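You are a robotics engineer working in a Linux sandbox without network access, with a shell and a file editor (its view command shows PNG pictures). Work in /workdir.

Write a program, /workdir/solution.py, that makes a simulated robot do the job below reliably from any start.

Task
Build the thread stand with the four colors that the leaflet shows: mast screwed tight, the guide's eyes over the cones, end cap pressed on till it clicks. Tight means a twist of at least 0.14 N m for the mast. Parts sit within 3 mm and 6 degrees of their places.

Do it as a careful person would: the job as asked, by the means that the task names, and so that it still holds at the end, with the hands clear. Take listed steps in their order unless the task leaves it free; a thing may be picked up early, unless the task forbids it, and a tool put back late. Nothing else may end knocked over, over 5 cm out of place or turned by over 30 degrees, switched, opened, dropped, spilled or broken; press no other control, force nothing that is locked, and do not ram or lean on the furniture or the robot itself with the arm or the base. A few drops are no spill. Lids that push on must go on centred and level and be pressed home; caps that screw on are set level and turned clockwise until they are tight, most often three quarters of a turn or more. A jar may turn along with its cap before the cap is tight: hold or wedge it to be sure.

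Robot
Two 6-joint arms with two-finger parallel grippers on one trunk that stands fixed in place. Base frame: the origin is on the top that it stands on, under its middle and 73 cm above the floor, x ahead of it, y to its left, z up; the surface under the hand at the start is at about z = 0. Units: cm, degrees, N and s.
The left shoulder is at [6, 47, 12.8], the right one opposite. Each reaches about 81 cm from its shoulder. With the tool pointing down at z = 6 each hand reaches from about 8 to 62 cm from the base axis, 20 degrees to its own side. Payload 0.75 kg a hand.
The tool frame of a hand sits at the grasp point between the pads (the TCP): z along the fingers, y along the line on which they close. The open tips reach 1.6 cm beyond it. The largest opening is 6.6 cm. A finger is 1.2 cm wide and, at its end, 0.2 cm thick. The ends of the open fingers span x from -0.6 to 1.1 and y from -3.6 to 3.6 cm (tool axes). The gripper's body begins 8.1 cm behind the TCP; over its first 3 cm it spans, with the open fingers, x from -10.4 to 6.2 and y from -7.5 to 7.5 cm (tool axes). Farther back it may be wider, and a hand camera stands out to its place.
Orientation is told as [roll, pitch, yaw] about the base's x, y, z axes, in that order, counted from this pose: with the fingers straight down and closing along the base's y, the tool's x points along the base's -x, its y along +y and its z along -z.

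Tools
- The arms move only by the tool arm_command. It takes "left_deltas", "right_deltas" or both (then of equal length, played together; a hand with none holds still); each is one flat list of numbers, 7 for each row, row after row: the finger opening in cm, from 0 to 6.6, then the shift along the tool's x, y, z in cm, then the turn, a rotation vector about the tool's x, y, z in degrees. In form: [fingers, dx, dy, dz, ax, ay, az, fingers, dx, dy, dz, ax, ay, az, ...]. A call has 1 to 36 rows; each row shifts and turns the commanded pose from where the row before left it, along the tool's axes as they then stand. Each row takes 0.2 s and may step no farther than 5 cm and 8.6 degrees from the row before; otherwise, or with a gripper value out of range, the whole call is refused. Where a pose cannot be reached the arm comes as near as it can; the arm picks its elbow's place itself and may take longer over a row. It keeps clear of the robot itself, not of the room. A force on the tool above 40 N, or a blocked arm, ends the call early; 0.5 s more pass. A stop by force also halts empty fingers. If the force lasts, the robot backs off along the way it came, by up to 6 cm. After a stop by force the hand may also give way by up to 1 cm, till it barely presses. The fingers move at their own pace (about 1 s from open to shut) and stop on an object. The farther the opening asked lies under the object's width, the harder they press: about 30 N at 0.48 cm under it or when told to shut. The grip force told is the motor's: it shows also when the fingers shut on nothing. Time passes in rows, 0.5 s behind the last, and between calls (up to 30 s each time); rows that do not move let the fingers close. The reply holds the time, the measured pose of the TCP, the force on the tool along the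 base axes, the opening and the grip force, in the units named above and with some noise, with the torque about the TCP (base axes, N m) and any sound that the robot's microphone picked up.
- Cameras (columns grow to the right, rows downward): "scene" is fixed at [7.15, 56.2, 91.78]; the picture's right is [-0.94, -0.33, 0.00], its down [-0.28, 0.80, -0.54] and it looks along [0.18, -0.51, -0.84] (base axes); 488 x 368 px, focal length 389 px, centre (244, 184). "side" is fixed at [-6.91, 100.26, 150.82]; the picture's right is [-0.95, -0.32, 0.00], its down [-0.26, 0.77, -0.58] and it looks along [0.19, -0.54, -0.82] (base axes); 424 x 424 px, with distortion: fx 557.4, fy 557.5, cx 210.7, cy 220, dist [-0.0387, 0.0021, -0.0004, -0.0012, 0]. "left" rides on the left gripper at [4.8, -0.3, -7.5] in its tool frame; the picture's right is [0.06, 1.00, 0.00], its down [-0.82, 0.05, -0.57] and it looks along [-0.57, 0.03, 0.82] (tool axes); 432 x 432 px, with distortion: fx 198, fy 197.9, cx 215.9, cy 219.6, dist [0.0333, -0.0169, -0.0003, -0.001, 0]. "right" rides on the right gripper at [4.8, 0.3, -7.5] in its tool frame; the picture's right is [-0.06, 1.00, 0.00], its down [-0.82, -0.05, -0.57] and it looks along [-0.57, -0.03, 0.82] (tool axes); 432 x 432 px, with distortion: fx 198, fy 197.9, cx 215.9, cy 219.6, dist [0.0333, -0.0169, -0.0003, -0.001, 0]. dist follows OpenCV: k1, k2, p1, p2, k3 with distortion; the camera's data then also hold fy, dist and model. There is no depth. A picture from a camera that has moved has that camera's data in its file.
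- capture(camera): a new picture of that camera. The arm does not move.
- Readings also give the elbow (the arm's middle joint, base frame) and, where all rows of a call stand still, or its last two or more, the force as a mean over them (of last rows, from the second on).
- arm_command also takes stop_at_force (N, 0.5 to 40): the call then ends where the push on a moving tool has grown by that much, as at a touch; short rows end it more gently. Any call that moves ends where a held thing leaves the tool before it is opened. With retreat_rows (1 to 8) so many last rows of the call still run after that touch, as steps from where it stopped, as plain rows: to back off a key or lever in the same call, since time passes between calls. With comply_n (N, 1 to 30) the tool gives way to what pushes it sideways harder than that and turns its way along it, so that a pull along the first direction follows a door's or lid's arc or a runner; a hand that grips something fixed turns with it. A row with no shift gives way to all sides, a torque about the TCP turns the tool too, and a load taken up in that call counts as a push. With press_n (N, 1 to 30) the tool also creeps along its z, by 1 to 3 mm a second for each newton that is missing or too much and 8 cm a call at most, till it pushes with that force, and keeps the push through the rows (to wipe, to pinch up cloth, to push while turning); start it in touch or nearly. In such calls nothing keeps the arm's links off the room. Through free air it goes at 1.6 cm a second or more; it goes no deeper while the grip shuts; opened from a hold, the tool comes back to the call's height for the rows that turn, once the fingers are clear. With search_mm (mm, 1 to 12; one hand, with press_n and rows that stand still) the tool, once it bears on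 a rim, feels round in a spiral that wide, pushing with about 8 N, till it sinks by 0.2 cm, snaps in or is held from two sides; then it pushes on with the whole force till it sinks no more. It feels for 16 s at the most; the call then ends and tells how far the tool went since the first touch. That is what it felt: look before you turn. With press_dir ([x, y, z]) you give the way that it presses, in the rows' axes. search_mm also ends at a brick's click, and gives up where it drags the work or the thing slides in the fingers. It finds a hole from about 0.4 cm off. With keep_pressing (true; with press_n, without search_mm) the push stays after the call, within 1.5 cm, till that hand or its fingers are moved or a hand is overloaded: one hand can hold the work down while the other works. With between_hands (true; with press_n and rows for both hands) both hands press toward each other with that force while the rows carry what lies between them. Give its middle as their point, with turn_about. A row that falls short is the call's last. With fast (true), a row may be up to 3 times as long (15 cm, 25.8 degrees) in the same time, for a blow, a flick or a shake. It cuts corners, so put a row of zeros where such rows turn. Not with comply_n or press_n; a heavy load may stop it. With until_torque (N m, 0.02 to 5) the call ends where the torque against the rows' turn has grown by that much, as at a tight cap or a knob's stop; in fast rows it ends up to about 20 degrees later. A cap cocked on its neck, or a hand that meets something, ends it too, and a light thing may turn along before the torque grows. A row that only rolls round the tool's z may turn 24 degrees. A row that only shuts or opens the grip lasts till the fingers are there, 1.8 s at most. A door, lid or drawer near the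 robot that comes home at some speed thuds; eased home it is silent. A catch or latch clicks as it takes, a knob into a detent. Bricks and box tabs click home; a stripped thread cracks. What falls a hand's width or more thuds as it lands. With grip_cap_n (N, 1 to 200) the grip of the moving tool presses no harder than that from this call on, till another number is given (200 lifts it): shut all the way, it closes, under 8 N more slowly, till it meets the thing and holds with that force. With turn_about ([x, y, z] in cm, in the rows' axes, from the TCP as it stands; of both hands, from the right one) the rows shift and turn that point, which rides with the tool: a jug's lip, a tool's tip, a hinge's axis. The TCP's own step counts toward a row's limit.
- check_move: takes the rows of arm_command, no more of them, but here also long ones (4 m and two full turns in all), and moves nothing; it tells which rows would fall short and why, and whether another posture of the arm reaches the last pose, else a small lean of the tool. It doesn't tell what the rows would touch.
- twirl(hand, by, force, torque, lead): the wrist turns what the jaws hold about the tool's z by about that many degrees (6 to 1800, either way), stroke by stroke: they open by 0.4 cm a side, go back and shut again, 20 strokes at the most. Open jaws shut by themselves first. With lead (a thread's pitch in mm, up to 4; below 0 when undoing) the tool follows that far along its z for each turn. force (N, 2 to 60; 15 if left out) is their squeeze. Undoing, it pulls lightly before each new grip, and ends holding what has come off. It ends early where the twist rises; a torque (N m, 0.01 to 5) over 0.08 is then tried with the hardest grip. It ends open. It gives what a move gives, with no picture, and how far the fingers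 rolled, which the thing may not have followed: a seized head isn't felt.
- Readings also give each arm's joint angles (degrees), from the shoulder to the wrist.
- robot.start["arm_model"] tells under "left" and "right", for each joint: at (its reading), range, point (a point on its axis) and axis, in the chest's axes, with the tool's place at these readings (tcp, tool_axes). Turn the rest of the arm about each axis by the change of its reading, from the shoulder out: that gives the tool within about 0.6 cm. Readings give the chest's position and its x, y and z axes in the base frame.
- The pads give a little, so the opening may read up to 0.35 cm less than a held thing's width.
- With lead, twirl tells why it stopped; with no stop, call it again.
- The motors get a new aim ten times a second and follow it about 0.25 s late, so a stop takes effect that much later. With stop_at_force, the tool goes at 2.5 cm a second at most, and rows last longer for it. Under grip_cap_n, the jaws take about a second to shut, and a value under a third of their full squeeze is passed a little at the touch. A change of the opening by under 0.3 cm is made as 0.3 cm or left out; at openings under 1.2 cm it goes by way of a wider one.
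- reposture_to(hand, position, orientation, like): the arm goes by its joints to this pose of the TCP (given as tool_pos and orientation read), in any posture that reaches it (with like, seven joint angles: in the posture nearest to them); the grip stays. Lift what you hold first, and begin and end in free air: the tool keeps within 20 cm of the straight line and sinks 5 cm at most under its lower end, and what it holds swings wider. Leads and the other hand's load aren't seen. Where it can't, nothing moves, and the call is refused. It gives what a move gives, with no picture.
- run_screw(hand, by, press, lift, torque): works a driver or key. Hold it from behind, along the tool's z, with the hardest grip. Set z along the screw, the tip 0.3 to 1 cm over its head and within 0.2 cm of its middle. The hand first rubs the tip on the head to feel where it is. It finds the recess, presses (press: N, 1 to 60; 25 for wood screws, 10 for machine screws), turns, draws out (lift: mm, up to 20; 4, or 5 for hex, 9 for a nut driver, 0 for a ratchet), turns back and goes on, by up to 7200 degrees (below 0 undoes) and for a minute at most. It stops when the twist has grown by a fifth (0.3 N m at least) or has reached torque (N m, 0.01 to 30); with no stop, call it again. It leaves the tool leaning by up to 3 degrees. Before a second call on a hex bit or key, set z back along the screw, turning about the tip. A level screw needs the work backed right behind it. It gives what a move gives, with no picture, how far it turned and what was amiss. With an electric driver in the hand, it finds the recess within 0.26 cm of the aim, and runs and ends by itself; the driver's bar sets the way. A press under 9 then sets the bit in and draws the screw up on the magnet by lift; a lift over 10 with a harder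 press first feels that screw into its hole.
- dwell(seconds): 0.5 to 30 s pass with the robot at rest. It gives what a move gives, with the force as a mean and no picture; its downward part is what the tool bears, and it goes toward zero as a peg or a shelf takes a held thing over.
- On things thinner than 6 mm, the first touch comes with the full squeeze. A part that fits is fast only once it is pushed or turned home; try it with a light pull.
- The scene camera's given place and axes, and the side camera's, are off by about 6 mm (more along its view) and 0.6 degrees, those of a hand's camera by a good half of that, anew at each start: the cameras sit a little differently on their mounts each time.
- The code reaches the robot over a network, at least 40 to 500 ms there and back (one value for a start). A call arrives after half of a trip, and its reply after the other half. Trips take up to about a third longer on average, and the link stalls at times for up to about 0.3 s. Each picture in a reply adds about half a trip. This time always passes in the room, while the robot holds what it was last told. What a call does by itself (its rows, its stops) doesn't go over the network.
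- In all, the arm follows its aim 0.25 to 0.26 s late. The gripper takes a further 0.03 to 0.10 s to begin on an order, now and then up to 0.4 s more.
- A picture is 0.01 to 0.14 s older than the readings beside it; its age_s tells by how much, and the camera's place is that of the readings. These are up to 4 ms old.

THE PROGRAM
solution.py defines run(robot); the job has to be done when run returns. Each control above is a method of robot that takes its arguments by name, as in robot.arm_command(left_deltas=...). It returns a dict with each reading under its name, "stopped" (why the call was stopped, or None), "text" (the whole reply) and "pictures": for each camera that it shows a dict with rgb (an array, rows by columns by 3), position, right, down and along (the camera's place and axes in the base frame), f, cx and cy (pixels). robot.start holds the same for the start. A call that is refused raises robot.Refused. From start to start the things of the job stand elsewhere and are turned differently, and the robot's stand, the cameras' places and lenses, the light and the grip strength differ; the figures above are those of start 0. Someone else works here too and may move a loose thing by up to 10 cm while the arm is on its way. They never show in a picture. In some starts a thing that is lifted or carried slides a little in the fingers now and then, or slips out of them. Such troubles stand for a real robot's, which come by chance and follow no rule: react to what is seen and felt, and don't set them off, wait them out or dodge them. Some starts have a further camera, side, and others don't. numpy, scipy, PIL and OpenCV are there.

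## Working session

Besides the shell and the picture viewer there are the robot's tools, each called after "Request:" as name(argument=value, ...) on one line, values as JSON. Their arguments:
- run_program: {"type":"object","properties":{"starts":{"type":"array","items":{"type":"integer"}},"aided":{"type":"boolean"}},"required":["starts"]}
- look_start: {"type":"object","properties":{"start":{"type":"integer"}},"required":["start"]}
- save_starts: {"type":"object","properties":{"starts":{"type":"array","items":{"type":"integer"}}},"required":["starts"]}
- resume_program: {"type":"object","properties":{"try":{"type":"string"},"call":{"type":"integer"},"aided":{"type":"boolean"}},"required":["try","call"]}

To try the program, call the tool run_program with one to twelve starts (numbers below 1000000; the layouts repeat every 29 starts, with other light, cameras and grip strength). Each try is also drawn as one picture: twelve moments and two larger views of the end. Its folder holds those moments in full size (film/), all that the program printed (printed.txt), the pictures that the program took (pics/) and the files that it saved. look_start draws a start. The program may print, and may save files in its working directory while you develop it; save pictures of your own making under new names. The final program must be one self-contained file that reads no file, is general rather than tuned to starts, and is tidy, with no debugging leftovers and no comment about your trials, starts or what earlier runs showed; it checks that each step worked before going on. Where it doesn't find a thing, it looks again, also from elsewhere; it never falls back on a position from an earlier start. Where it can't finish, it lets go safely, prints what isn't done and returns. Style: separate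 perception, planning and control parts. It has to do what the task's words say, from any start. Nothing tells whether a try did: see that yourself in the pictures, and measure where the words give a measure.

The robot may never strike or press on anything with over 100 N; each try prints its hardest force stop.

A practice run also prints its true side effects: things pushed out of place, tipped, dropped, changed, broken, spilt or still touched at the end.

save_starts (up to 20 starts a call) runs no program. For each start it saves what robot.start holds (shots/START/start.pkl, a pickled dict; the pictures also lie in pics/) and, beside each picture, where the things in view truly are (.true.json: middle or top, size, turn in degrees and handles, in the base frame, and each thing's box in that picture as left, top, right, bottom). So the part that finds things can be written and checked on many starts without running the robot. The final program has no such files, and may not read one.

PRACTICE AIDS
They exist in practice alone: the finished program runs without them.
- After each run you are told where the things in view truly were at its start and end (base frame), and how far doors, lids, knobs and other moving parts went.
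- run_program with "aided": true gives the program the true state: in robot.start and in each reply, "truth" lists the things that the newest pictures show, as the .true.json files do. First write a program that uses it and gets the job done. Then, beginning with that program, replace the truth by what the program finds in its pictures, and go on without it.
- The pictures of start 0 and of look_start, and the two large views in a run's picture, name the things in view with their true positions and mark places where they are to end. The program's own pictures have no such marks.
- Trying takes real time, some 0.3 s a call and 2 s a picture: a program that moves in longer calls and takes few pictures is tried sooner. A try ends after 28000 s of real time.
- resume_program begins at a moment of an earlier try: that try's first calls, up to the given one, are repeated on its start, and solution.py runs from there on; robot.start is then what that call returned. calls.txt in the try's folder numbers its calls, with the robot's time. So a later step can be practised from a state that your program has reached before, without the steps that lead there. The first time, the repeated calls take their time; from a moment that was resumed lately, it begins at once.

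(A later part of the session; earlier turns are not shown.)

```bash
cd /workdir && cat src/60_space.py src/65_plan.py
```

```text
# ======================================================================================
# Planning: postures and free paths
# ======================================================================================
EASY_POSTURE = np.array([[-150, 150], [-95, 64], [20, 170], [-130, 130], [14, 118], [-165, 165]])
POSTURE_MARGIN = np.array([6, 6, 12, 6, 6, 6])
BACK_OFF = 6.0


def segment_distance(points, a, b):
    along = np.clip((points - a) @ (b - a) / ((b - a) @ (b - a)), 0, 1)
    return np.linalg.norm(points - a - along[:, None] * (b - a), axis=1).min(initial=99.0)


def strain(q):
    """How awkward a posture is: a stretched elbow, a twisted or straight wrist and joints near their limits."""
    spare = np.minimum(q - EASY_POSTURE[:, 0], EASY_POSTURE[:, 1] - q) / POSTURE_MARGIN
    return ((max(0, 45 - q[2]) / 10) ** 2 + (q[3] / 45) ** 2 + (max(0, 30 - q[4]) / 8) ** 2 + (q[5] / 110) ** 2
            + 16 * max(0, 1 - spare.min()) ** 2)


def joint_distance(a, b):
    """About how far, in cm, the hand goes between two postures."""
    return np.abs((b - a) * [0.9, 0.9, 0.7, 0.35, 0.4, 0.25]).max(-1)


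def joint_path(corners):
    steps = [np.linspace(a, b, int(joint_distance(a, b) / 1.2) + 2)[1:] for a, b in zip(corners, corners[1:])]
    return np.vstack([corners[0]] + steps)


def joint_steps(path, parts):
    """A path with each of its steps cut into parts."""
    return np.vstack([np.linspace(a, b, parts, endpoint=False) for a, b in zip(path, path[1:])])


class Space:
    """The room as one arm meets it, with what that arm carries."""

    def __init__(self, room, arm, opening, load=None, ignore=None, extra=()):
        self.arm, self.board, self.load, self.leaflets = arm, room.board, load, room.all(LEAFLET)
        clouds = [part.pose(part.shape.cloud) for part in room.others(ignore) if part.shape is not LEAFLET]
        self.obstacles = np.vstack([TRUNK.cloud[::3], *extra, *clouds])
        self.tall = self.obstacles[self.obstacles[:, 2] > 9]
        self.fingers = finger_shape(round(opening, 1))

    def posture(self, pose):
        """Joint angles for a tool pose, or None where it isn't in easy reach."""
        q = self.arm.solve(pose)
        if q is None or (q < EASY_POSTURE[:, 0]).any() or (q > EASY_POSTURE[:, 1]).any():
            return None
        return q

    def gap(self, q, low=False):
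        """The least distance of arm and load from anything. If `low`, the fingers may skim what is under them."""
        tool, joints = self.arm.place(q)
        body, fingers = tool(HAND_BODY.corners), tool(self.fingers.corners)
        hand = np.vstack([body, fingers])
        local = tool.local(self.obstacles)
        skim = (fingers[:, 2] - ground_height(self.board, fingers)).min()
        beside = local[self.obstacles[:, 2] > fingers[:, 2].min() - 0.1] if low else local
        gaps = [HAND_BODY.distance(local), self.fingers.distance(beside) + 0.6 * low,
                (body[:, 2] - ground_height(self.board, body)).min(), 6.0 if low and skim > 0 else skim,
                flat_distance(tool.p, joints[1]) - 12, ([68, 88] - np.abs(hand[:, :2])).min(),
                segment_distance(self.tall, joints[3], joints[4]) - 4.5,
                segment_distance(self.tall, joints[2], joints[3]) - 3.5,
                segment_distance(self.tall, joints[1], joints[2]) - 3.5]
        if self.load:
            pose = tool @ self.load.pose
            corners = pose(self.load.shape.corners[::4])
            hand = np.vstack([hand, corners])
            gaps += [self.load.shape.distance(pose.local(self.obstacles)),
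                     (corners[:, 2] - ground_height(self.board, corners)).min()]
        return min(gaps + [LEAFLET.distance(leaflet.pose.local(hand)) - 0.5 for leaflet in self.leaflets])

    def backed(self, pose, distance=BACK_OFF):
        """A tool pose drawn back along the fingers, leaning outward as far as it takes to reach it; or None."""
        back = pose @ Pose((0, 0, -distance))
        outward = cross(unit((pose.p - self.arm.chain.shoulder) * [1, 1, 0]), UP)
        options = (back.turned(outward * lean) for lean in range(0, 21, 4))
        return next((option for option in options if self.posture(option) is not None), None)

    def best(self, options, rise, limit=np.inf):
        """Of (cost, tool pose) options to work at and `rise` (a vector) above, the least awkward: (cost, pose)."""
        rated = []
        for cost, pose in options:
            top = self.posture(pose.shifted(rise))
            q = None if top is None else self.posture(pose)
            if q is not None:
                rated.append((cost + max(strain(q), strain(top)), pose, q, top))
        best = (limit, None)
        for cost, pose, q, top in sorted(rated, key=lambda option: option[0]):
            if cost >= best[0]:
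                break
            gap = self.gap(q, low=True)
            back = self.backed(pose) if gap > 0.8 else None
            if back:
                gap = min([gap] + [self.gap(way, low=True) for way in (top, (q + top) / 2, self.posture(back))])
                if gap > 0.8 and cost + max(0, 3 - gap) ** 2 < best[0]:
                    best = (cost + max(0, 3 - gap) ** 2, pose)
        return best if best[1] else (np.inf, None)

    def _lifted(self, q, height):
        """This posture with the hand raised, and drawn in toward the shoulder as far as needed."""
        pose = self.arm.place(q)[0]
        inward = unit((self.arm.chain.shoulder - pose.p) * [1, 1, 0])
        options = (self.posture(pose.raised(height).shifted(inward * back)) for back in range(0, 18, 3))
        return next((found for found in options if found is not None), None)

    def _waypoints(self, start, goal):
        """Postures over both ends and scattered about the way between them."""
        found = [self._lifted(end, height) for end in (start, goal) for height in (4, 8, 13, 19, 26)]
        chance = np.random.default_rng(0)
        for share in np.linspace(0, 1, 90):
            pose = self.arm.place(start + share * (goal - start))[0]
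            if self.load is not None and self.load.shape in (MAST, GUIDE):
                pose = Pose(pose.p, swing((pose @ self.load.pose).axis, UP) @ pose.R)
            found.append(self.posture(pose.shifted(chance.uniform((-18, -18, -2), (18, 18, 14)))))
        return [q for q in found if q is not None]

    def route(self, start, goal, clearance):
        """A short path between two postures that keeps a clearance, less only near its ends; or None."""
        ends = [min(clearance, self.gap(q)) - 0.15 for q in (start, goal)]

        def clear(q):
            ramps = (end + 0.1 * clearance * max(0, joint_distance(at, q) - 5) for end, at in zip(ends, (start, goal)))
            return self.gap(q) >= min(clearance, *ramps)

        def free(a, b):
            return all(clear(q) for q in np.random.default_rng(0).permutation(joint_path([a, b])))

        if free(start, goal):
            return joint_path([start, goal])
        nodes = np.array([start, goal] + [q for q in self._waypoints(start, goal) if clear(q)])
        lengths, checked = joint_distance(nodes[:, None], nodes[None]) + 6.0, set()
        while True:
            before, order = dijkstra(lengths, indices=1, return_predecessors=True)[1], [0]
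            if before[0] < 0:
                return None
            while order[-1] != 1:
                order.append(before[order[-1]])
            for a, b in zip(order, order[1:]):
                if (a, b) not in checked and not free(nodes[a], nodes[b]):
                    lengths[a, b] = lengths[b, a] = 0
                    break
                checked.add((a, b))
            else:
                return joint_path(nodes[order])
# ======================================================================================
# Planning: steps, holds and relays
# ======================================================================================
LIFT = 4.0
HOVER = 1.6


class Hold:
    """The tool's pose on a part, the part's width between the pads, and how little it is liked."""

    def __init__(self, pose, width, cost=0.0):
        self.pose, self.width = pose, width
        self.lean = angle_between(pose.axis, -UP)
        self.cost = cost + (self.lean / 15) ** 2
        self.wide, self.loose = min(width + 2.1, FULL_OPENING), min(width + 1.4, FULL_OPENING)


def held(load, width):
    """The hold that the hand has on its load."""
    pose = load.pose.inverse()
    return Hold(flat_pose(0, 0, 0, 90 - heading(pose.R[:, 1])) @ pose if load.shape.spins else pose, width)


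def round_holds(height, width, leans, back=0.0, cost=0.0):
    return [Hold(tool_pose(UP * height, 0, lean) @ Pose((0, 0, -back)), width, cost) for lean in leans]


def flat_holds(x, y, yaws, width, cost=0.0):
    """Holds on a flat part, as low as the finger tips allow."""
    return [Hold(tool_pose((x, y, 0.25 + 1.6 * np.cos(lean) + 0.65 * abs(np.sin(lean))), yaw, np.degrees(lean)), width, cost)
            for yaw in yaws for lean in np.radians(range(-40, 41, 10))]


class Handling:
    """How a sort of part is held and fitted. It meets its pin `entry` above its seat and goes on if it is
    within `play` of it, in a hold that leans by `lean` at most. Set down tipped by up to `slack`, it rights
    itself. `relay` is the cost of setting it down on its way."""

    def __init__(self, holds, entry, play, lean, slack, relay=6.0):
        self.holds, self.entry, self.play, self.lean, self.slack, self.relay = holds, entry, play, lean, slack, relay


HANDLING = {
    HOLDER: Handling(round_holds(2.4, 3.8, (0, 10, 20, 30, 40), 0.2) + round_holds(2.0, 3.9, (-60, 60)), 6.2, 0.18, 43, 22),
    MAST: Handling(round_holds(19.6, 2.5, (0, 8, 15, 22, 30)), 0.86, 0.11, 36, 0, relay=40.0),
    GUIDE: Handling(flat_holds(0, -2.9, (90, -90), 1.2) + flat_holds(0, 0, (90, -90), 2.6, 3.0), 2.55, 0.14, 50, 0),
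    CAP: Handling(round_holds(1.0, 2.1, (0, 10, 20, 30), 1.05) + round_holds(1.0, 2.1, (-55, 55), 1.05), 1.15, 0.16, 38, 22),
    **{cone: Handling(round_holds(7.2, 4.4, (0, 10, 20, 30, 40, 48)) + round_holds(6.5, 4.4, (-52, -44, 44, 52), cost=1.0),
                      5.75, 0.5, 58, 8) for cone in CONES.values()},
}


class Search:
    """Where a pin may really be, as offsets from where it is seen, after each miss."""
    OFFSETS = block(np.linspace(-0.8, 0.8, 41), np.linspace(-0.8, 0.8, 41), (0,))

    def __init__(self, play):
        self.play, self.odds = play, (1 + np.sum(self.OFFSETS ** 2, 1) / (1.5 * play) ** 2) ** -2

    def missed(self, offset):
        self.odds *= 1 - 0.7 * np.exp(-np.sum((self.OFFSETS - offset)[:, :2] ** 2, 1) / self.play ** 2)

    def likeliest(self):
        return self.OFFSETS[ndimage.gaussian_filter(self.odds.reshape(41, 41), 2.5).argmax()]


class Step:
    """Fitting one part: its seat on the base, and the part that it goes onto."""

    def __init__(self, shape, on_support, support=BASE, support_seat=(0, 0, 0)):
        self.shape, self.on_support, self.support = shape, on_support, support
        self.seat, self.handling = Pose(on_support + support_seat), HANDLING[shape]

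    def stations(self, base):
        """Poses of the part on its pin, from the seat upward."""
        return [base @ self.seat.raised(height) for height in np.arange(0, self.handling.entry, 1.0)]

    def accepts(self, base, pose):
        """Whether a part at this pose sits on the seat."""
        at = (base @ self.seat).inverse() @ pose
        wobble = 0.06 * self.seat.p[2]
        return (np.hypot(*at.p[:2]) < 0.45 + wobble and -0.9 < at.p[2] < 0.45
                and at.tilt < (4 if self.shape is MAST else 9) and (self.shape.spins or abs(at.yaw) < 2.5))


def assembly_steps(colours):
    """The leaflet's steps in their order. The mast's seat is the start of its thread."""
    mast = BOSS + UP * MAST_SEATED
    return ([Step(HOLDER, pin + UP * 0.1) for pin in PINS]
            + [Step(CONES[colour], pin + UP * 0.55) for colour, pin in zip(colours, PINS)]
            + [Step(MAST, BOSS + UP * MAST_STARTED), Step(GUIDE, UP * COLLAR[1], MAST, mast),
               Step(CAP, UP * HUB_HEIGHT, GUIDE, mast + UP * COLLAR[1])])


def look_alikes(shape, pose, count=24):
    """The poses in which a part looks just as in this one."""
    if not shape.spins:
        return [pose]
    plain = Pose(pose.p, rot(UP * heading(pose.axis)) @ rot([0, pose.tilt, 0]))
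    return [plain @ flat_pose(0, 0, 0, 360 * k / count) for k in range(count)]


def cheapest(options):
    return min(options, key=lambda option: option[0], default=(np.inf,))


class Planner:
    """Finds the easiest way to bring a part to its seat: straight there, or by way of a free spot,
    where it changes hands or holds."""

    def __init__(self, room, arms, step):
        self.room, self.arms, self.step, self.shape = room, arms, step, step.shape
        self.seat = room.one(BASE).pose @ step.seat
        self.candidates = [part for part in room.all(self.shape) if not part.seat]
        self.lone = self.candidates[0] if len(self.candidates) == 1 else None
        self.space = functools.cache(lambda arm, opening, ignore: Space(room, arm, opening, ignore=ignore))
        self.fitting, self.from_spot = functools.cache(self._fitting), functools.cache(self._from_spot)

    def lift(self, pose):
        """The shift that frees a part, also from its pin."""
        on_pin = np.hypot(*self.seat.local(pose.p)[:2]) < 2 and self.seat.local(pose.p)[2] > -1
        return self.seat.axis * (self.step.handling.entry + HOVER) if on_pin else UP * LIFT

    def taking(self, arm, hold, pose, part, count=24, limit=np.inf):
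        """(cost, tool pose) for picking a part up."""
        tools = [alike @ hold.pose for alike in look_alikes(self.shape, pose, count)]
        options = [((pose.tilt > 45) * (angle_between(tool.axis, -UP) / 25) ** 2, tool)
                   for tool in tools if abs(tool.R[2, 1]) < 0.4 and tool.axis[2] < -0.6]
        return self.space(arm, hold.wide, part).best(options, self.lift(pose), limit)

    def _fitting(self, arm, hold):
        """(cost, tool pose) for putting a held part on its seat."""
        if hold.lean > self.step.handling.lean:
            return np.inf, None
        options = [(hold.cost, alike @ hold.pose) for alike in look_alikes(self.shape, self.seat)]
        return self.space(arm, hold.loose, self.lone).best(options, self.seat.axis * (self.step.handling.entry + HOVER))

    def setting(self, arm, hold, spot, limit):
        """(cost, tool pose) for setting a held part down on a spot, tipped if the hold leans far."""
        tipped = min(self.step.handling.slack, max(0, hold.lean - 36)) * np.sign(hold.pose.axis[0])
        pose = Pose(R=rot([0, tipped, 0]))
        tool = pose.raised(-pose(self.shape.corners)[:, 2].min()) @ hold.pose
        options = [(hold.cost / 4, alike @ tool) for alike in look_alikes(self.shape, spot, 12)]
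        return self.space(arm, hold.loose, self.lone).best(options, UP * LIFT, limit)

    def spots(self):
        """Poses on the board, or on the table before it, with room all round; the nearest to the seat first."""
        board, obstacles = self.room.board, self.space(self.arms[0], FULL_OPENING, self.lone).obstacles
        found, yaws = [], [0] if self.shape.spins else range(0, 360, 30)
        for x, y, yaw in itertools.product((-21, -18, -9, -6, -3, 0, 3, 6, 9), range(-36, 37, 4), yaws):
            pose = board @ flat_pose(x, y, 0, yaw)
            outline = pose(self.shape.corners[::3] * [1, 1, 0])[:, None] + ring(1.5, 0.0, count=4)
            ground = ground_height(board, outline)
            pose.p[2] = ground.max()
            if np.ptp(ground) == 0 and outline[..., 0].min() > 9 and self.shape.distance(pose.local(obstacles)) > 2.0:
                found.append(pose)
        return sorted(found, key=lambda pose: flat_distance(pose.p, self.seat.p))

    def finishes(self):
        """The arms and holds that can fit the part, the best first: (cost, arm, hold)."""
        options = [(self.fitting(arm, hold)[0], arm, hold) for arm in self.arms for hold in self.step.handling.holds]
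        return sorted((option for option in options if option[0] < np.inf), key=lambda option: option[0])

    def _from_spot(self, spot):
        best = self.finishes[0][0] + 12
        for cost, arm, hold in self.finishes:
            if cost < best:
                best = min(best, cost + self.taking(arm, hold, spot, self.lone, 12, best - cost)[0])
        return best if best < self.finishes[0][0] + 12 else np.inf

    def relaying(self, arm, hold, limit):
        """(cost, tool pose) for setting a held part down so that it gets to its seat from there."""
        best = (np.inf, None)
        floor = self.step.handling.relay + self.finishes[0][0] if self.finishes else np.inf
        for spot in self.spots if floor < limit else ():
            bound = min(limit, best[0] - 0.5) - floor
            cost, tool = self.setting(arm, hold, spot, bound) if bound > 0 else (np.inf, None)
            if tool:
                best = cheapest([best, (cost + self.step.handling.relay + self.from_spot(spot), tool)])
        return best

    def destination(self, arm, hold):
        """Where to take a held part: (tool pose, whether that is its seat)."""
        cost, tool = self.fitting(arm, hold)
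        relay = self.relaying(arm, hold, cost - 1)
        if min(cost, relay[0]) == np.inf:
            raise Trouble(f"there is no way to bring the {self.shape.name} to its seat")
        return (relay[1], False) if relay[0] < cost - 1 else (tool, True)

    def aside(self, arm, hold):
        """A tool pose that sets a held part down on any free spot."""
        for spot in self.spots:
            tool = self.setting(arm, hold, spot, np.inf)[1]
            if tool:
                return tool
        raise Trouble(f"there is no room to set the {self.shape.name} down")

    def grasp(self):
        """Which part to pick up and how: (part, arm, hold, tool pose)."""
        takes = [(*self.taking(arm, hold, part.pose, part), part, arm, hold)
                 for part in self.candidates for arm in self.arms for hold in self.step.handling.holds]
        takes = sorted((take for take in takes if take[1]), key=lambda take: take[0] + take[4].cost / 4)
        best = cheapest((cost + self.fitting(arm, hold)[0], part, arm, hold, tool) for cost, tool, part, arm, hold in takes)
        tried = set()
        for cost, tool, part, arm, hold in takes:
            if (arm, hold) not in tried:
                tried.add((arm, hold))
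                best = cheapest([best, (cost + self.relaying(arm, hold, best[0] - cost - 0.5)[0], part, arm, hold, tool)])
        if best[0] == np.inf:
            raise Trouble(f"there is no {self.shape.name} that can be brought to its seat")
        return best[1:]


def thread_axis(base, mast):
    """The frame that the mast turns in, from where its collar is seen, half way down the thread."""
    collar = base.local(mast(UP * np.mean(COLLAR)))
    return base @ Pose((*collar[:2], BOSS[2] + (MAST_STARTED + MAST_SEATED) / 2))


def strokes(space, axis, hold):
    """The clockwise turns, in steps of 10 degrees, that a hand can make round the mast: lists of tool poses."""
    runs, last = [[]], None
    for angle in range(0, 720, 10):
        tool = axis @ flat_pose(0, 0, 0, -angle) @ hold
        q = space.posture(tool)
        if q is None or q[2] < 27 or abs(q[3]) > 50 or abs(q[5]) > 160:
            runs, q = runs + [[]], None
        elif last is not None and np.abs(q - last).max() > 30:
            runs.append([tool])
        else:
            runs[-1].append(tool)
        last = q
    return runs


def stroke(space, axis, hold):
    return max(strokes(space, axis, hold), key=len)


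def screwing_plan(room, arms, mast):
    """The arm and the hold that turn the mast best: (arm, hold)."""
    options = []
    for arm, hold in itertools.product(arms, round_holds(19.6, 2.5, (0, 4, 8, 12, 16, 22, 30))):
        space = Space(room, arm, hold.wide, ignore=mast)
        tools = stroke(space, mast.pose, hold.pose)
        if len(tools) > 5 and space.backed(tools[len(tools) // 2]):
            worst = max(strain(space.posture(tool) * [1, 1, 1, 1, 1, 0]) for tool in tools)
            options.append((40 / len(tools) + hold.lean / 5 + worst, arm, hold))
    if not options:
        raise Trouble("no hand can turn the mast")
    return cheapest(options)[1:]


def side_views(space, point):
    """Up to three tool poses from which the hand's camera sees a point from close by and from different sides."""
    outward, found = heading(point - space.arm.chain.shoulder), []
    for side in (-70, 0, 70):
        tools = [tool_pose(point, outward + side + turn, lean) @ Pose((-1, 0, -back))
                 for turn in (-20, 0, 20) for lean in (10, 25, 40) for back in (8, 12)]
        options = [(strain(q) + abs(tool.tilt - 155) / 15 + np.linalg.norm(tool.p - point) / 4, tool)
                   for tool in tools for q in [space.posture(tool)] if q is not None and space.gap(q) > 2.5]
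        found += cheapest(options)[1:]
    return found
```

```bash
cd /workdir && cat src/70_control.py src/80_worker.py
```

```text
# ======================================================================================
# Control: moving soft arms accurately
# ======================================================================================
class Arm:
    """One arm. Its joints trail their commands by a sag and by a play that follows the last move."""
    SAG = np.array([0.0, -0.88, -0.45, 0.0, 0.0, 0.0])
    PLAY = np.array([0.16, 0.75, 0.38, 0.17, 0.17, 0.16])
    FINE = np.array([0.0, 0.3, 0.3, 1.0, 1.0, 0.0])  # how fit each joint is for small steps
    STIFFNESS = np.array([43.0, 265.0, 227.0, 10.4, 37.0, 10.4])  # N m a radian

    def __init__(self, hand, calibration):
        self.hand, self.calibration, self.chain = hand, calibration, calibration.chains[hand]
        self.way, self.aim = np.zeros(6), None
        self.grip, self.load, self.width = FULL_OPENING, None, None

    def note(self, reply):
        turn = Rotation.from_euler("xyz", reply[self.hand + "_orientation"], degrees=True).as_matrix()
        self.read = Pose(reply[self.hand + "_tool_pos"], turn @ TOOL_DOWN)
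        self.opening = reply[self.hand + "_opening"]
        self.force = np.array(reply[self.hand + "_contact_force"])
        self.torque = np.array(reply[self.hand + "_torque"])
        joints, finer = np.array(reply[self.hand + "_joint angles"])[Chain.JOINTS], self.chain.inverse(self.read)
        self.read_q = finer if finer is not None and np.abs(finer - joints).max() < 2 else joints

    def resume(self):
        """Takes the command to be where a free arm's would be."""
        self.aim = self.read_q + self.SAG + self.way * self.PLAY

    @property
    def q(self):
        return self.read_q + self.calibration.offsets(self.hand, self.read_q)

    @property
    def pose(self):
        return self.place(self.q)[0]

    def place(self, q):
        """The true tool pose and a point on each joint's axis, for true joint angles."""
        tool, _, joints = self.chain.forward(q)
        return tool.shifted(self.calibration.shift(self.hand)), joints

    def solve(self, pose):
        return self.chain.inverse(pose.shifted(-self.calibration.shift(self.hand)))

    def line(self, start, goal):
        """Postures along a straight line between two tool poses."""
        count = int(max(np.linalg.norm(goal.p - start.p), np.linalg.norm(rotvec(start.R.T @ goal.R)) / 4) / 1.5) + 2
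        path = [self.solve(start.toward(goal, share)) for share in np.linspace(0, 1, count)]
        if any(q is None for q in path):
            raise Trouble("a place is out of reach")

    def steer(self, q, point):
        """The joints' steps for each cm that a point of the tool is to go along x, y and z."""
        tool, axes, joints = self.chain.forward(q)
        return self.FINE[:, None] * np.linalg.pinv(Chain.jacobian(axes, joints, tool(point))[3:] * self.FINE)

    def bend(self, q, force):
        """How far the joints' command must lie beyond a posture for the tool to push with a force."""
        tool, axes, joints = self.chain.forward(q)
        return np.degrees(cross(axes, tool.p - joints) @ force / 100 / self.STIFFNESS)

    def cloud(self):
        tool, joints = self.place(self.q)
        links = np.vstack([np.linspace(joints[1], joints[2], 12), np.linspace(joints[2], joints[4], 12)])
        hand = np.vstack([HAND_BODY.cloud[::5], finger_shape(round(self.opening, 1)).cloud[::3]])
        return np.vstack([tool(hand)] + [links + 4 * side for side in np.vstack([np.eye(3), -np.eye(3)])])

    def paced(self, path, speed):
        """The path cut into rows of at most `speed` cm, with a gentle start and end."""
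        poses = [self.chain.forward(q)[0] for q in path]
        length = np.r_[0, np.cumsum([max(np.linalg.norm(b.p - a.p), 0.55 * np.linalg.norm(rotvec(a.R.T @ b.R)), 1e-6)
                                     for a, b in zip(poses, poses[1:])])]
        steps = next(s for s in (np.minimum(np.minimum(np.arange(1, n + 1), np.arange(n, 0, -1) - 0.4) / 2.5, 1)
                                 for n in itertools.count(1)) if speed * s.sum() >= length[-1])
        at = np.cumsum(steps) / steps.sum() * length[-1]
        return np.stack([np.interp(at, length, path[:, j]) for j in range(6)], 1)

    def rows(self, postures):
        """The rows that take the arm through these true postures."""
        rows, last, pose = [], self.q, self.chain.forward(self.aim)[0]
        for q in postures:
            moves = np.abs(q - last) > 0.15 * self.PLAY
            self.way, last = np.where(moves, np.sign(q - last), self.way), np.where(moves, q, last)
            offsets = self.calibration.offsets(self.hand, q - self.calibration.offsets(self.hand, q))
            self.aim = q - offsets + self.SAG + self.way * self.PLAY
            goal = self.chain.forward(self.aim)[0]
            count = int(max(np.linalg.norm(goal.p - pose.p) / 4.9, np.linalg.norm(rotvec(pose.R.T @ goal.R)) / 8.5)) + 1
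            for k in range(count):
                step = pose.toward(goal, k / count).inverse() @ pose.toward(goal, (k + 1) / count)
                rows.append([self.grip, *step.p, *rotvec(step.R)])
            pose = goal
        return rows

    def still(self, count=1):
        return [[self.grip, 0, 0, 0, 0, 0, 0]] * count


class Hands:
    """Both arms and their cameras."""

    def __init__(self, robot):
        self.robot = robot
        self.calibration = Calibration({hand: Chain(robot.start, hand) for hand in ("left", "right")})
        self.arms = self.left, self.right = [Arm(hand, self.calibration) for hand in ("left", "right")]
        self.gains = {hand: np.ones(3) for hand in ("left", "right")}
        self.heard = ""
        self.note(robot.start)
        for arm in self.arms:
            arm.resume()

    def other(self, arm):
        return self.right if arm is self.left else self.left

    def note(self, reply):
        self.heard += str(reply.get("heard") or "")
        for arm in self.arms:
            arm.note(reply)
        return reply

    def send(self, rows, **options):
        """Plays rows for one or both arms; tells whether they ended at the torque asked for."""
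        count = max(len(own) for own in rows.values())
        rows = {arm: own + arm.still(count - len(own)) for arm, own in rows.items()}
        for first in range(0, count, 36):
            deltas = {arm.hand + "_deltas": [float(v) for row in own[first:first + 36] for v in row]
                      for arm, own in rows.items()}
            stopped = self.note(self.robot.arm_command(**deltas, **options))["stopped"]
            if stopped:
                for arm in rows:
                    arm.way, arm.aim = np.zeros(6), arm.read_q.copy()
                if "until_torque" in options and "torque" in stopped:
                    return True
                raise Trouble(stopped)
        return False

    def follow(self, paths, speed=3.5, free=True, **options):
        """Moves arms along paths of true postures. `free` tells that nothing is in the way."""
        stopped = self.send({arm: arm.rows(arm.paced(path, speed)) for arm, path in paths.items()}, **options)
        if free and not stopped:
            for arm in paths:
                arm.resume()
        return stopped

    def set_grip(self, arm, opening, **options):
        arm.grip = float(np.clip(opening, 0, FULL_OPENING))
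        self.send({arm: arm.still(2)}, **options)

    def relax(self, arm):
        """Takes out of the command whatever pushes on the work, so that nothing springs on release."""
        arm.way = np.zeros(6)
        self.send({arm: arm.rows([arm.q]) + arm.still()})

    def nudge(self, arm, shift, point):
        """A small step of a point of the tool. It goes most of the way sideways, so as not to overshoot."""
        q, arm.way = arm.q, arm.way * (arm.FINE > 0)
        self.follow({arm: np.array([q, q + arm.steer(q, point) @ (shift * [0.8, 0.8, 1.0])])})

    def picture(self, arm):
        picture = self.robot.capture(camera=arm.hand)["pictures"][arm.hand]
        view = View(picture, arm.hand, arm.read_q, arm.read, arm.opening)
        self.gains[arm.hand] = view.balance(self.gains[arm.hand])
        return view

    def look(self, arm):
        view = self.picture(arm)
        self.calibration.add(view)
        return view
# ======================================================================================
# Control: looking, picking and placing
# ======================================================================================
# Tool poses (x, y, z, yaw, lean) of the left hand, mirrored for the right one, that overlook the table.
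INNER_SURVEY = [(27, 17, 30, -35, 0), (31, 19, 30, -80, -12), (30, 24, 30, 100, 0)]
OUTER_SURVEY = [(26, 20, 30, 10, 15), (35, 30, 30, -20, -7), (36, 38, 31, 80, -5), (30, 47, 31, 30, -10),
                (38, 50, 30, -70, 12)]
PARKING = [(25, 36, 33, -20, 0), (24, 28, 35, -35, 0), (30, 44, 35, -10, 0), (32, 32, 38, -25, 0)]
EMPTY = 0.4  # fingers shut farther than this hold nothing


def mirrored(arm, spot, shift=(0, 0, 0)):
    x, y, z, yaw, lean = spot
    side = 1 if arm.hand == "left" else -1
    return tool_pose(np.array([x, side * y, z]) + shift, side * yaw, lean)


class Worker:
    """Single moves of the hands among the parts."""

    def __init__(self, robot):
        self.hands = Hands(robot)
        self.arms, self.room = self.hands.arms, Room(self.hands.calibration)

    def space(self, arm):
        return Space(self.room, arm, max(arm.grip, arm.opening), arm.load, extra=[self.hands.other(arm).cloud()])

    def travel(self, arm, pose):
        space, goal = self.space(arm), arm.solve(pose)
        if goal is not None and space.gap(goal, low=True) > 0.3:
            for clearance, speed in ((3.5, 3.6), (1.5, 2.2)):
                path = space.route(arm.q, goal, clearance)
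                if path is not None:
                    self.hands.follow({arm: path}, speed)
                    return
        raise Trouble(f"there is no free way for the {arm.hand} hand")

    def slide(self, arm, *poses, speed=2.0, free=True):
        """Moves along straight lines."""
        path = [arm.line(start, goal) for start, goal in zip((arm.pose,) + poses, poses)]
        self.hands.follow({arm: np.vstack(path)}, speed, free)

    def settle(self, arm, pose, tolerance):
        """Brings the fingers to where a pose has them, within a tolerance sideways."""
        for _ in range(4):
            miss = pose.p - arm.pose.p
            if np.hypot(*miss[:2]) < tolerance and abs(miss[2]) < 0.2:
                return
            self.hands.nudge(arm, miss, (0, 0, 0))

    def park(self, arm):
        spots, space = [mirrored(arm, spot) for spot in PARKING], self.space(arm)
        if min(np.linalg.norm(arm.pose.p - spot.p) for spot in spots) > 2:
            self.travel(arm, max(spots, key=lambda spot: min(space.gap(arm.solve(spot)), 4.0)))

    def back_off(self, arm):
        space = self.space(arm)
        pose = space.backed(arm.pose) or space.backed(arm.pose, BACK_OFF / 2)
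        if pose:
            self.slide(arm, pose, speed=1.6, free=False)
            arm.resume()

    def look(self, arm):
        view = self.hands.look(arm)
        if arm.load:
            if arm.opening < EMPTY:
                raise Trouble(f"the {arm.load.shape.name} has slipped out of the fingers")
            if fit_load(view, arm.load, self.room.parts):
                arm.width = arm.opening
            arm.load.doubted = abs(arm.opening - arm.width) > 0.15
        self.room.check(view)
        return view

    def sweep(self, arms, spots, shift, take):
        """Pictures from survey poses, which lie above everything on the table."""
        views = []
        for spot in spots:
            self.hands.follow({arm: joint_path([arm.q, arm.solve(mirrored(arm, spot, shift))]) for arm in arms}, 4.2)
            views += [take(arm) for arm in arms]
        return views

    def first_survey(self):
        """Looks over the table, calibrates the arms on the board and finds the parts."""
        hands, calibration = self.hands, self.hands.calibration
        views = [hands.picture(arm) for arm in self.arms]
        hands.follow({arm: joint_path([arm.q, arm.q - [0, 10, 0, 0, 0, 0]]) for arm in self.arms})
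        for shift in ((0, 0, 0), (2, 0, 2), (-2, 0, 1)):
            views += self.sweep(self.arms, INNER_SURVEY, np.array(shift), hands.picture)
            calibration.seed_board(views)
            views += self.sweep(self.arms, OUTER_SURVEY, shift + self.board_shift(), hands.picture)
            if calibration.solve(views) > 0.9:
                self.room.take_stock(views)
                return views
        raise Trouble("the arms can't be calibrated on the board")

    def board_shift(self):
        return np.array([0.0, np.clip(self.room.board.p[1], -10, 10), 0.0])

    def survey(self, turn, step=None):
        """Looks over the table again with the empty hands, from other places for each turn."""
        arms = [arm for arm in self.arms if not arm.load]
        shift = np.array([(0, 0, 2), (3, 0, 2), (-2, 0, 3)][turn % 3])
        for arm in sorted(self.arms, key=lambda arm: abs(arm.pose.p[1])):
            self.park(arm)
        for arm in arms:
            arm.grip = FULL_OPENING
            self.travel(arm, mirrored(arm, INNER_SURVEY[0], shift))
        views = self.sweep(arms, INNER_SURVEY, shift, self.hands.look)
        views += self.sweep(arms, OUTER_SURVEY, shift + self.board_shift(), self.hands.look)
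        self.room.take_stock(views, [arm.load.shape for arm in self.arms if arm.load], step)
        return views

    def inspect(self, part):
        """Tells from close by, and from several sides, how a small part lies."""
        arm = min(self.arms, key=lambda arm: flat_distance(arm.chain.shoulder, part.middle))
        self.park(self.hands.other(arm))
        arm.grip, views = FULL_OPENING, []
        for pose in side_views(self.space(arm), part.middle):
            self.travel(arm, pose)
            views.append(self.look(arm))
        floor = np.r_[part.middle[:2], ground_height(self.room.board, part.middle)]
        self.room.parts.remove(part)
        fit = fit_resting(views, part.shape, [part.pose] + [pose.shifted(floor) for pose in rest_poses(part.shape)], self.room)
        if not fit.holds():
            raise Trouble(f"the {part.shape.name} is not where it was")
        part.pose = fit.pose
        self.room.parts.append(part)

    def pick(self, part, arm, hold, tool, lift):
        """Picks a part up, unless a last look shows that it has to be planned anew."""
        self.park(self.hands.other(arm))
        arm.grip, before = hold.wide, part.pose
        self.travel(arm, self.space(arm).backed(tool))
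        if not self.room.refit(part, [self.look(arm)]):
            raise Trouble(f"the {part.shape.name} is not where it was")
        planned, tool = tool, part.pose @ before.inverse() @ tool
        if np.linalg.norm(tool.p - planned.p) > 1.0:
            return
        self.slide(arm, tool @ Pose((0, 0, -0.5)))
        self.settle(arm, tool, 0.18)
        self.hands.set_grip(arm, 0)
        if abs(arm.opening - hold.width) > 0.7:
            raise Trouble(f"the fingers did not close on the {part.shape.name} as they should")
        self.take_over(arm, part)
        righted = arm.pose.turned(rotvec(swing(part.pose.axis, lift)) * (part.shape is MAST), part.pose.p)
        self.slide(arm, righted, righted.shifted(lift), speed=1.2)
        self.look(arm)

    def take_over(self, arm, part):
        self.room.parts.remove(part)
        arm.load, arm.width = Part(part.shape, arm.pose.inverse() @ part.pose), arm.opening

    def release(self, arm, pose):
        """Lets go of the load, which should come to rest at a pose, and sees where it is."""
        part = Part(arm.load.shape, pose)
        self.hands.relax(arm)
        arm.load = None
        self.room.parts.append(part)
        self.hands.set_grip(arm, arm.opening + 1.5)
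        arm.resume()
        self.back_off(arm)
        view = self.look(arm)
        if not self.room.refit(part, [view]):
            raise Trouble(f"the {part.shape.name} is not where it was put")
        return view

    def put_down(self, arm, tool):
        self.travel(arm, tool.raised(LIFT))
        self.look(arm)
        ground = ground_height(self.room.board, tool.p)
        tool = tool.raised(ground - (tool @ arm.load.pose)(arm.load.shape.corners)[:, 2].min())
        self.slide(arm, tool.raised(0.6))
        self.slide(arm, tool.raised(-0.35), speed=0.5, free=False)
        pose = arm.pose @ arm.load.pose
        self.release(arm, flat_pose(*pose.p[:2], ground, pose.yaw))

    def recover(self):
        """After trouble: forgets a load that is gone, opens empty hands and draws them clear."""
        self.hands.send({arm: arm.still() for arm in self.arms}, grip_cap_n=200)
        for arm in self.arms:
            if arm.opening < EMPTY:
                arm.load = None
            if not arm.load and arm.grip == 0:
                self.hands.relax(arm)
                self.hands.set_grip(arm, arm.opening + 2)
            if arm.load and self.space(arm).gap(arm.q) < 1:
                self.slide(arm, arm.pose.raised(HANDLING[arm.load.shape].entry + 1), speed=1.2, free=False)
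            elif not arm.load and self.space(arm).gap(arm.q) < 2.5:
                self.back_off(arm)
            arm.resume()
```

```bash
cd /workdir && cat src/85_job.py src/90_run.py src/55_room.py
```

```text
# ======================================================================================
# Control: the assembly
# ======================================================================================
PEEKS = [(0, 0, 0), (0, 2.5, 0), (0, -2.5, 0), (2.5, 0, 0), (-2.5, 0, 0)]
TIGHT = 0.27  # N m as read at the wrist, with its friction; the mast needs 0.14
FEELING_STEP = 0.22


def has_slid(before, after):
    """Whether two poses of a held part differ by more than their measuring does."""
    change = before.inverse() @ after
    return abs(change.p[2]) > 0.4 or change.tilt > 6


class Assembler(Worker):
    """Fits the parts to the base."""

    def aim(self, arm, step):
        """Looks at the load and at what it goes onto: its pose on the seat, as this arm reckons places."""
        room, hover = self.room, arm.pose
        for peek in PEEKS:
            pose = hover.shifted(hover.R @ peek * [1, 1, 0])
            if any(peek):
                if self.space(arm).posture(pose) is None:
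                    continue
                self.slide(arm, pose)
            view, support = self.look(arm), room.one(step.support)
            if step.support is not BASE:
                room.refit(room.one(BASE), [view])
            if room.refit(support, [view]):
                break
        else:
            raise Trouble(f"the {step.support.name} is not where it was")
        seat = Pose(support.pose(step.on_support), room.one(BASE).pose.R)
        seat, held = arm.pose @ view.tool.inverse() @ seat, arm.pose @ arm.load.pose
        return Pose(seat.p, swing(held.axis, seat.axis) @ held.R) if step.shape.spins else seat

    def feel(self, arm, top, up, play):
        """Lowers the load in small steps, keeping its foot centred, past the tool pose `top` at which it
        meets its pin. Returns whether it went on, and how far off centre it was when it last went freely."""
        foot, q = arm.load.pose.p, arm.solve(top)
        if q is None:
            raise Trouble("the pin is out of reach")
        down = arm.steer(q, foot) @ -up
        self.hands.follow({arm: np.array([arm.q, q - HOVER * down, q - 0.85 * down])}, 1.0)
        lag, pauses, miss = 0.0, 3, arm.pose(foot) - top(foot)
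        while lag < 0.25 and miss @ up > -0.5:
            height, side = miss @ up, miss - up * (miss @ up)
            if lag < 0.1:
                offset = side
            pause = pauses > 0 and np.linalg.norm(side) > 0.65 * play and -0.05 < height < 0.4
            pauses, step = pauses - pause, 0.0 if pause else FEELING_STEP
            self.hands.nudge(arm, -side - up * step, foot)
            miss = arm.pose(foot) - top(foot)
            lag = max(0.0, lag + 0.73 * step - (height - miss @ up))
        return lag < 0.25, offset

    def lower(self, arm, seat):
        """Takes a load that has gone onto its pin down to its seat; tells whether it got there."""
        before = arm.load.pose
        self.look(arm)
        if arm.load.doubted or has_slid(before, arm.load.pose):
            return False
        side = seat.local(arm.pose(before.p))[:2]
        self.slide(arm, seat @ Pose((*side, -0.3)) @ before.inverse(), speed=0.9, free=False)
        return seat.local(arm.pose(before.p))[2] < 0.8

    def press(self, arm, down):
        """Presses the load home with a growing force; tells whether it clicked."""
        q = arm.q
        for force in range(3, 34, 3):
            if self.clicked():
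                break
            self.hands.send({arm: arm.rows([q + arm.bend(q, down * force)]) + arm.still(2)})
        return self.clicked()

    def clicked(self):
        return "snap" in self.hands.heard or "click" in self.hands.heard

    def start_thread(self, arm):
        """Turns the mast that has just been set on its stud, so that the thread holds it upright."""
        mast = arm.pose @ arm.load.pose
        tools = strokes(Space(self.room, arm, arm.opening), mast.shifted(-0.15 * mast.axis), arm.load.pose.inverse())[0]
        if len(tools) > 1:
            self.hands.follow({arm: np.array([arm.solve(tool) for tool in tools[:17]])}, 3.0, free=False, until_torque=0.1)

    def insert(self, arm, step, tool):
        """Puts the load on its seat, feeling round for the pin if it misses, unless it slides in the fingers."""
        handling, up, planned = step.handling, self.room.one(BASE).pose.axis, arm.load.pose
        high = tool.shifted(up * (handling.entry + 2 * HOVER))
        self.travel(arm, high if self.space(arm).posture(high) is not None else high.shifted(-up * HOVER))
        search, self.hands.heard = Search(handling.play), ""
        for _ in range(16):
            seat, aimed = self.aim(arm, step), search.likeliest()
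            if arm.load.doubted or has_slid(planned, arm.load.pose):
                return
            top = (seat @ arm.load.pose.inverse()).shifted(aimed + up * handling.entry)
            on, offset = self.feel(arm, top, up, handling.play)
            if on and self.lower(arm, seat) and (step.shape is not CAP or self.press(arm, -up)):
                break
            search.missed(aimed + offset)
            self.slide(arm, arm.pose.shifted(up * (HOVER + (top.p - arm.pose.p) @ up)), speed=1.0)
        else:
            raise Trouble(f"the {step.shape.name} does not go onto its pin")
        if step.shape is MAST:
            self.start_thread(arm)
        base = self.room.one(BASE)
        view = self.release(arm, Pose(self.room.one(step.support).pose(step.on_support), seat.R))
        self.room.refit(base, [view])

    def seated(self, step):
        """Whether the step's part is on its seat; from then on it moves with the base."""
        base = self.room.one(BASE).pose
        for part in self.room.all(step.shape):
            if step.accepts(base, part.pose) and (step.shape is not CAP or self.clicked()):
                part.seat = base.inverse() @ part.pose
                return True
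        return False

    def fit(self, step):
        """Brings a part to its seat, from wherever it lies or is held."""
        for _ in range(8):
            if self.seated(step):
                return
            if not any(arm.load for arm in self.arms):
                if step.shape is CAP:
                    self.inspect(self.room.one(CAP))
                planner = Planner(self.room, self.arms, step)
                part, *how = planner.grasp()
                self.pick(part, *how, planner.lift(part.pose))
            for arm in [arm for arm in self.arms if arm.load]:
                self.park(self.hands.other(arm))
                planner, hold = Planner(self.room, self.arms, step), held(arm.load, arm.width)
                tool, final = (planner.aside(arm, hold), False) if arm.load.doubted else planner.destination(arm, hold)
                if final:
                    self.insert(arm, step, tool)
                else:
                    self.put_down(arm, tool)
        raise Trouble(f"the {step.shape.name} does not sit right")

    def tighten(self, arm, path):
        """Turns on in small steps with the hardest grip; tells whether the mast got tight."""
        twists = []
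        for q in joint_steps(path, 2)[1:]:
            self.hands.send({arm: arm.rows([q]) + arm.still(2)})
            twists.append(-arm.torque @ arm.pose.axis)
            if twists[-1] >= TIGHT or sum(twist > 0.7 * TIGHT for twist in twists) >= 4:
                return True
            if len(twists) >= 8 and max(twists[-3:]) < 0.1:
                break
        return False

    def screw(self):
        """Turns the mast home stroke by stroke with a light grip, then tight with a hard one."""
        room, hands = self.room, self.hands
        mast, base = room.one(MAST), room.one(BASE)
        arm, hold = screwing_plan(room, self.arms, mast)
        self.park(hands.other(arm))
        arm.grip, space = hold.wide, Space(room, arm, hold.wide, ignore=mast)
        tools = stroke(space, mast.pose, hold.pose)
        self.travel(arm, space.backed(tools[len(tools) // 2]))
        view = self.look(arm)
        if not (room.refit(base, [view]) and room.refit(mast, [view])):
            raise Trouble("the mast is not where it was")
        axis = arm.pose @ view.tool.inverse() @ thread_axis(base.pose, mast.pose)
        tools = stroke(space, axis, hold.pose)
        path = np.array([arm.solve(tool) for tool in tools])
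        at, turned, snug, tight = len(tools) // 2, 0, False, False
        self.slide(arm, tools[at])
        while not tight and turned < 9 * 360:
            hands.follow({arm: np.vstack([arm.q, path[at::-1]])}, 4.2)
            self.settle(arm, tools[0], 0.12)
            hands.set_grip(arm, 0, grip_cap_n=200 if snug else 12)
            if abs(arm.opening - hold.width) > 0.7:
                raise Trouble("the fingers did not close on the mast as they should")
            own = path - path[0] + arm.q
            if snug:
                tight = snug = self.tighten(arm, own)
            else:
                snug = hands.follow({arm: own}, 4.2, free=False, until_torque=0.1)
            at = int(joint_distance(path, arm.q).argmin())
            turned += 10 * at
            hands.relax(arm)
            hands.set_grip(arm, hold.wide, grip_cap_n=200)
            arm.resume()
        self.back_off(arm)
        room.place(mast, base.pose @ Pose(BOSS + UP * MAST_SEATED))
        view = self.look(arm)
        if not (room.refit(base, [view]) and room.refit(mast, [view]) and tight):
            raise Trouble("the mast does not get tight")

    def do(self, step):
        self.fit(step)
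        if step.shape is MAST:
            self.screw()

    def read_leaflet(self):
        """Surveys the table until all parts are found and the leaflet's colours are plain."""
        views = self.first_survey()
        for turn in range(1, 5):
            leaflets = self.room.all(LEAFLET)
            colours = read_colours(views, leaflets[0].pose, self.room.parts) if leaflets else None
            if colours and (turn > 2 or all(len(self.room.all(shape)) >= count for shape, count in INVENTORY.items())):
                return colours
            views = views + self.survey(turn)
        raise Trouble("the leaflet can't be read")

    def persist(self, step, troubles):
        """Does a step; after trouble it looks over the table and takes the step up from what it sees."""
        for attempt in range(6):
            try:
                if attempt:
                    self.recover()
                    self.survey(attempt - 1, step)
                return self.do(step)
            except troubles as trouble:
                print(f"{step.shape.name}: {trouble}")
        raise Trouble(f"gave up on the {step.shape.name}")

    def clear_hands(self, step):
        """Sets down what is still held for a step, and parks both arms."""
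        self.recover()
        for arm in [arm for arm in self.arms if arm.load]:
            self.put_down(arm, Planner(self.room, self.arms, step).aside(arm, held(arm.load, arm.width)))
        for arm in sorted(self.arms, key=lambda arm: abs(arm.pose.p[1])):
            self.park(arm)
def run(robot):
    assembler, troubles = Assembler(robot), (Trouble, robot.Refused)
    steps = None
    try:
        colours = assembler.read_leaflet()
        print("The leaflet shows:", ", ".join(colours))
        steps = assembly_steps(colours)
        while steps:
            assembler.persist(steps[0], troubles)
            steps.pop(0)
        print("The thread stand is built.")
    except troubles as trouble:
        left = "the whole stand" if steps is None else ", ".join(step.shape.name for step in steps)
        print(f"Stopped: {trouble}. Not done: {left}.")
    try:
        assembler.clear_hands(steps[0] if steps else None)
    except troubles as trouble:
        print(f"The hands are not parked: {trouble}.")
# ======================================================================================
# Perception: keeping track of the room
# ======================================================================================
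INVENTORY = {LEAFLET: 1, BASE: 1, PEG_BLOCK: 1, MAST: 1,
             **{CONES[colour]: 1 for colour in ("red", "beige", "blue", "black", "white")},
             HOLDER: 4, GUIDE: 1, CAP: 1}
WIDE_SEARCH = (12, 8, 5, 3, 2)


def contrast(view, shape, pose):
    """How much more of a shape's materials shows just inside its outline than just outside."""
    points, normals = contour(view, [pose(piece) for piece in shape.pieces], finger_hulls(view), spacing=8)
    across = view.project(points)[:, None] + normals[:, None] * np.array([[-12], [-6], [6], [12]])
    return np.sum(sample(view.share(*shape.materials), across) @ [1, 1, -1, -1]) / (len(points) + 5)


def likely_slips(view, shape, prior, pads):
    """The poses into which a held part has most likely slid or pivoted."""
    along, closing = view.tool.R.T[:2]
    pivots = [0] if shape is MAST else range(-100, 101, 10)
    poses = [prior.shifted(along * side - prior.axis * sink).turned(closing * pivot, pads)
             for pivot in pivots for sink in np.arange(-1.0, 4.1, 0.5) for side in (-1, -0.5, 0, 0.5, 1)]
    poses.sort(key=lambda pose: -contrast(view, shape, pose))
    if shape is MAST:
        return [pose.turned(closing * pivot, pads) for pose in poses[:2] for pivot in range(-30, 31, 2)]
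    return poses[:20]


def leanings(shape, pose):
    """A pose and, for the mast, those into which it tips on its foot while it is not screwed on."""
    leans = np.vstack([ring(lean, 0.0, count=int(2.2 * lean)) for lean in (3, 6, 9, 12)]) if shape is MAST else []
    return [pose] + [pose.turned(lean) for lean in leans]


def fit_load(view, load, others):
    """Finds a held part in the hand's picture; it may have slid or pivoted between the pads."""
    prior, pads = view.tool @ load.pose, view.tool([0, 0, 1.1])
    spread = (3, 3, 0.01, 1, 1, 0.3) if load.shape is MAST else (3, 3, 3, 0.3, 0.3, 0.3)
    starts = [prior] + [prior.turned(turn, pads) for turn in ring(1.0, 0.0, count=4) if load.shape is MAST]
    fit = best_fit(fit_pose([view], load.shape, prior, spread, others, start=start) for start in starts)
    if fit.share < 0.75:
        wide = best_fit(fit_pose([view], load.shape, start, spread, others, WIDE_SEARCH)
                        for start in likely_slips(view, load.shape, prior, pads))
        fit = wide if wide.holds(0.68) and wide.grade > fit.grade + 0.1 else fit
    if fit.holds(0.45, 20):
        load.pose = view.tool.inverse() @ fit.pose
    view.carried = [Part(load.shape, view.tool @ load.pose)]
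    return fit.holds(0.45, 20)


class Room:
    """The board and the parts that lie about or are fitted to the base."""

    def __init__(self, calibration):
        self.calibration, self.parts = calibration, []
        self.feet = [chain.shoulder for chain in calibration.chains.values()]

    @property
    def board(self):
        return self.calibration.board

    def all(self, shape):
        return [part for part in self.parts if part.shape is shape]

    def one(self, shape):
        for part in self.all(shape):
            return part
        raise Trouble(f"the {shape.name} is not in sight")

    def others(self, part):
        return [other for other in self.parts if other is not part]

    def place(self, part, pose):
        part.pose = pose
        base = self.one(BASE)
        if part.seat:
            part.seat = base.pose.inverse() @ pose
        for other in self.parts:
            if other.seat:
                other.pose = base.pose @ other.seat

    def refit(self, part, views):
        """Follows a part in new views, first taking it that it rests as it did; tells whether it is there."""
        others = self.others(part)
        level = lies_level(part.shape, part.pose, self.board)
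        tilt, height = (0.05, 0.03) if level else {BASE: (0.1, 0.05), GUIDE: (5.0, 0.2)}.get(part.shape, (1.0, 0.2))
        yaw = 0.05 if part.shape.spins and part.pose.tilt < 3 else 5
        prior = flat_pose(*part.pose.p, part.pose.yaw) if level and part.pose.tilt < 3 else part.pose
        fit = fit_pose(views, part.shape, prior, (tilt, tilt, yaw, 1, 1, height), others)
        if not fit.holds(0.8):
            tilt = 3 if part.shape in (BASE, MAST) else 6
            wide = best_fit(fit_pose(views, part.shape, start, (tilt, tilt, 2 * yaw, 1.5, 1.5, 0.5), others, WIDE_SEARCH)
                            for start in leanings(part.shape, part.pose))
            fit = wide if wide.grade > fit.grade + 0.1 else fit
        if fit.holds():
            self.place(part, fit.pose)
        return fit.holds()

    def check(self, view):
        """Raises Trouble if a loose part that should show in a view is gone."""
        for part in self.parts:
            if part.seat or part.doubted or part.shape in (LEAFLET, MAST) or np.linalg.norm(part.middle - view.pose.p) > 32:
                continue
            points = part.pose(part.shape.skin)
            seen = ~hidden(view, points, blockers(view, self.others(part), part.middle))
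            if seen.mean() > 0.6 and sample(view.share(*part.shape.materials), view.project(points[seen])).mean() < 0.12:
                part.doubted = True
                raise Trouble(f"a {part.shape.name} is no longer where it was")

    def _confirm(self, part, views):
        near = [view for view in nearest_views(views, part.middle, 7) if np.linalg.norm(view.pose.p - part.middle) < 50]
        return part.seat or part.shape is LEAFLET or len(near) < 2 or self.refit(part, near)

    def _find_on_pin(self, views, shape, poses):
        """Adds a part that sits on a pin, in about one of these poses."""
        if any(flat_distance(part.pose.p, poses[0].p) < 2.5 for part in self.all(shape)):
            return
        views, spread = nearest_views(views, poses[0](shape.pieces[0].mean(0)), 7), (3, 3, 2, 0.15, 0.15, 0.4)
        fit = best_fit(fit_pose(views, shape, pose, spread, self.parts, WIDE_SEARCH[1:])
                       for station in poses for pose in leanings(shape, station))
        if fit.holds(0.6):
            self.parts.append(Part(shape, fit.pose))

    def _find_base(self, chart):
        fitted = [part for part in self.parts if part.seat]
        self.parts = [part for part in self.parts if not part.seat]
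        self.parts += [Part(BASE, fit.pose) for fit in find_parts(chart, self, BASE, 1)] + fitted
        if fitted:
            self.place(self.one(BASE), self.one(BASE).pose)

    def take_stock(self, views, held=(), step=None):
        """Keeps the parts that the views bear out and searches them for the rest. The part of the
        step that is under way may be on its pin."""
        def missing(shape):
            return INVENTORY[shape] - len(self.all(shape)) - held.count(shape)

        self.parts = [part for part in self.parts if self._confirm(part, views)]
        middle = self.board.p[1]
        chart = MaterialMap(views, (8, middle - 62), (72, middle + 62))
        for shape in INVENTORY:
            if step and shape is step.shape and missing(shape):
                self._find_on_pin(views, shape, step.stations(self.one(BASE).pose))
            if not missing(shape):
                continue
            if shape is BASE:
                self._find_base(chart)
            elif shape is MAST:
                for block in self.all(PEG_BLOCK):
                    self._find_on_pin(views, MAST, [block.pose.raised(PEG_BLOCK_TOP)])
            else:
                self.parts += [Part(shape, fit.pose) for fit in find_parts(chart, self, shape, missing(shape))]
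```

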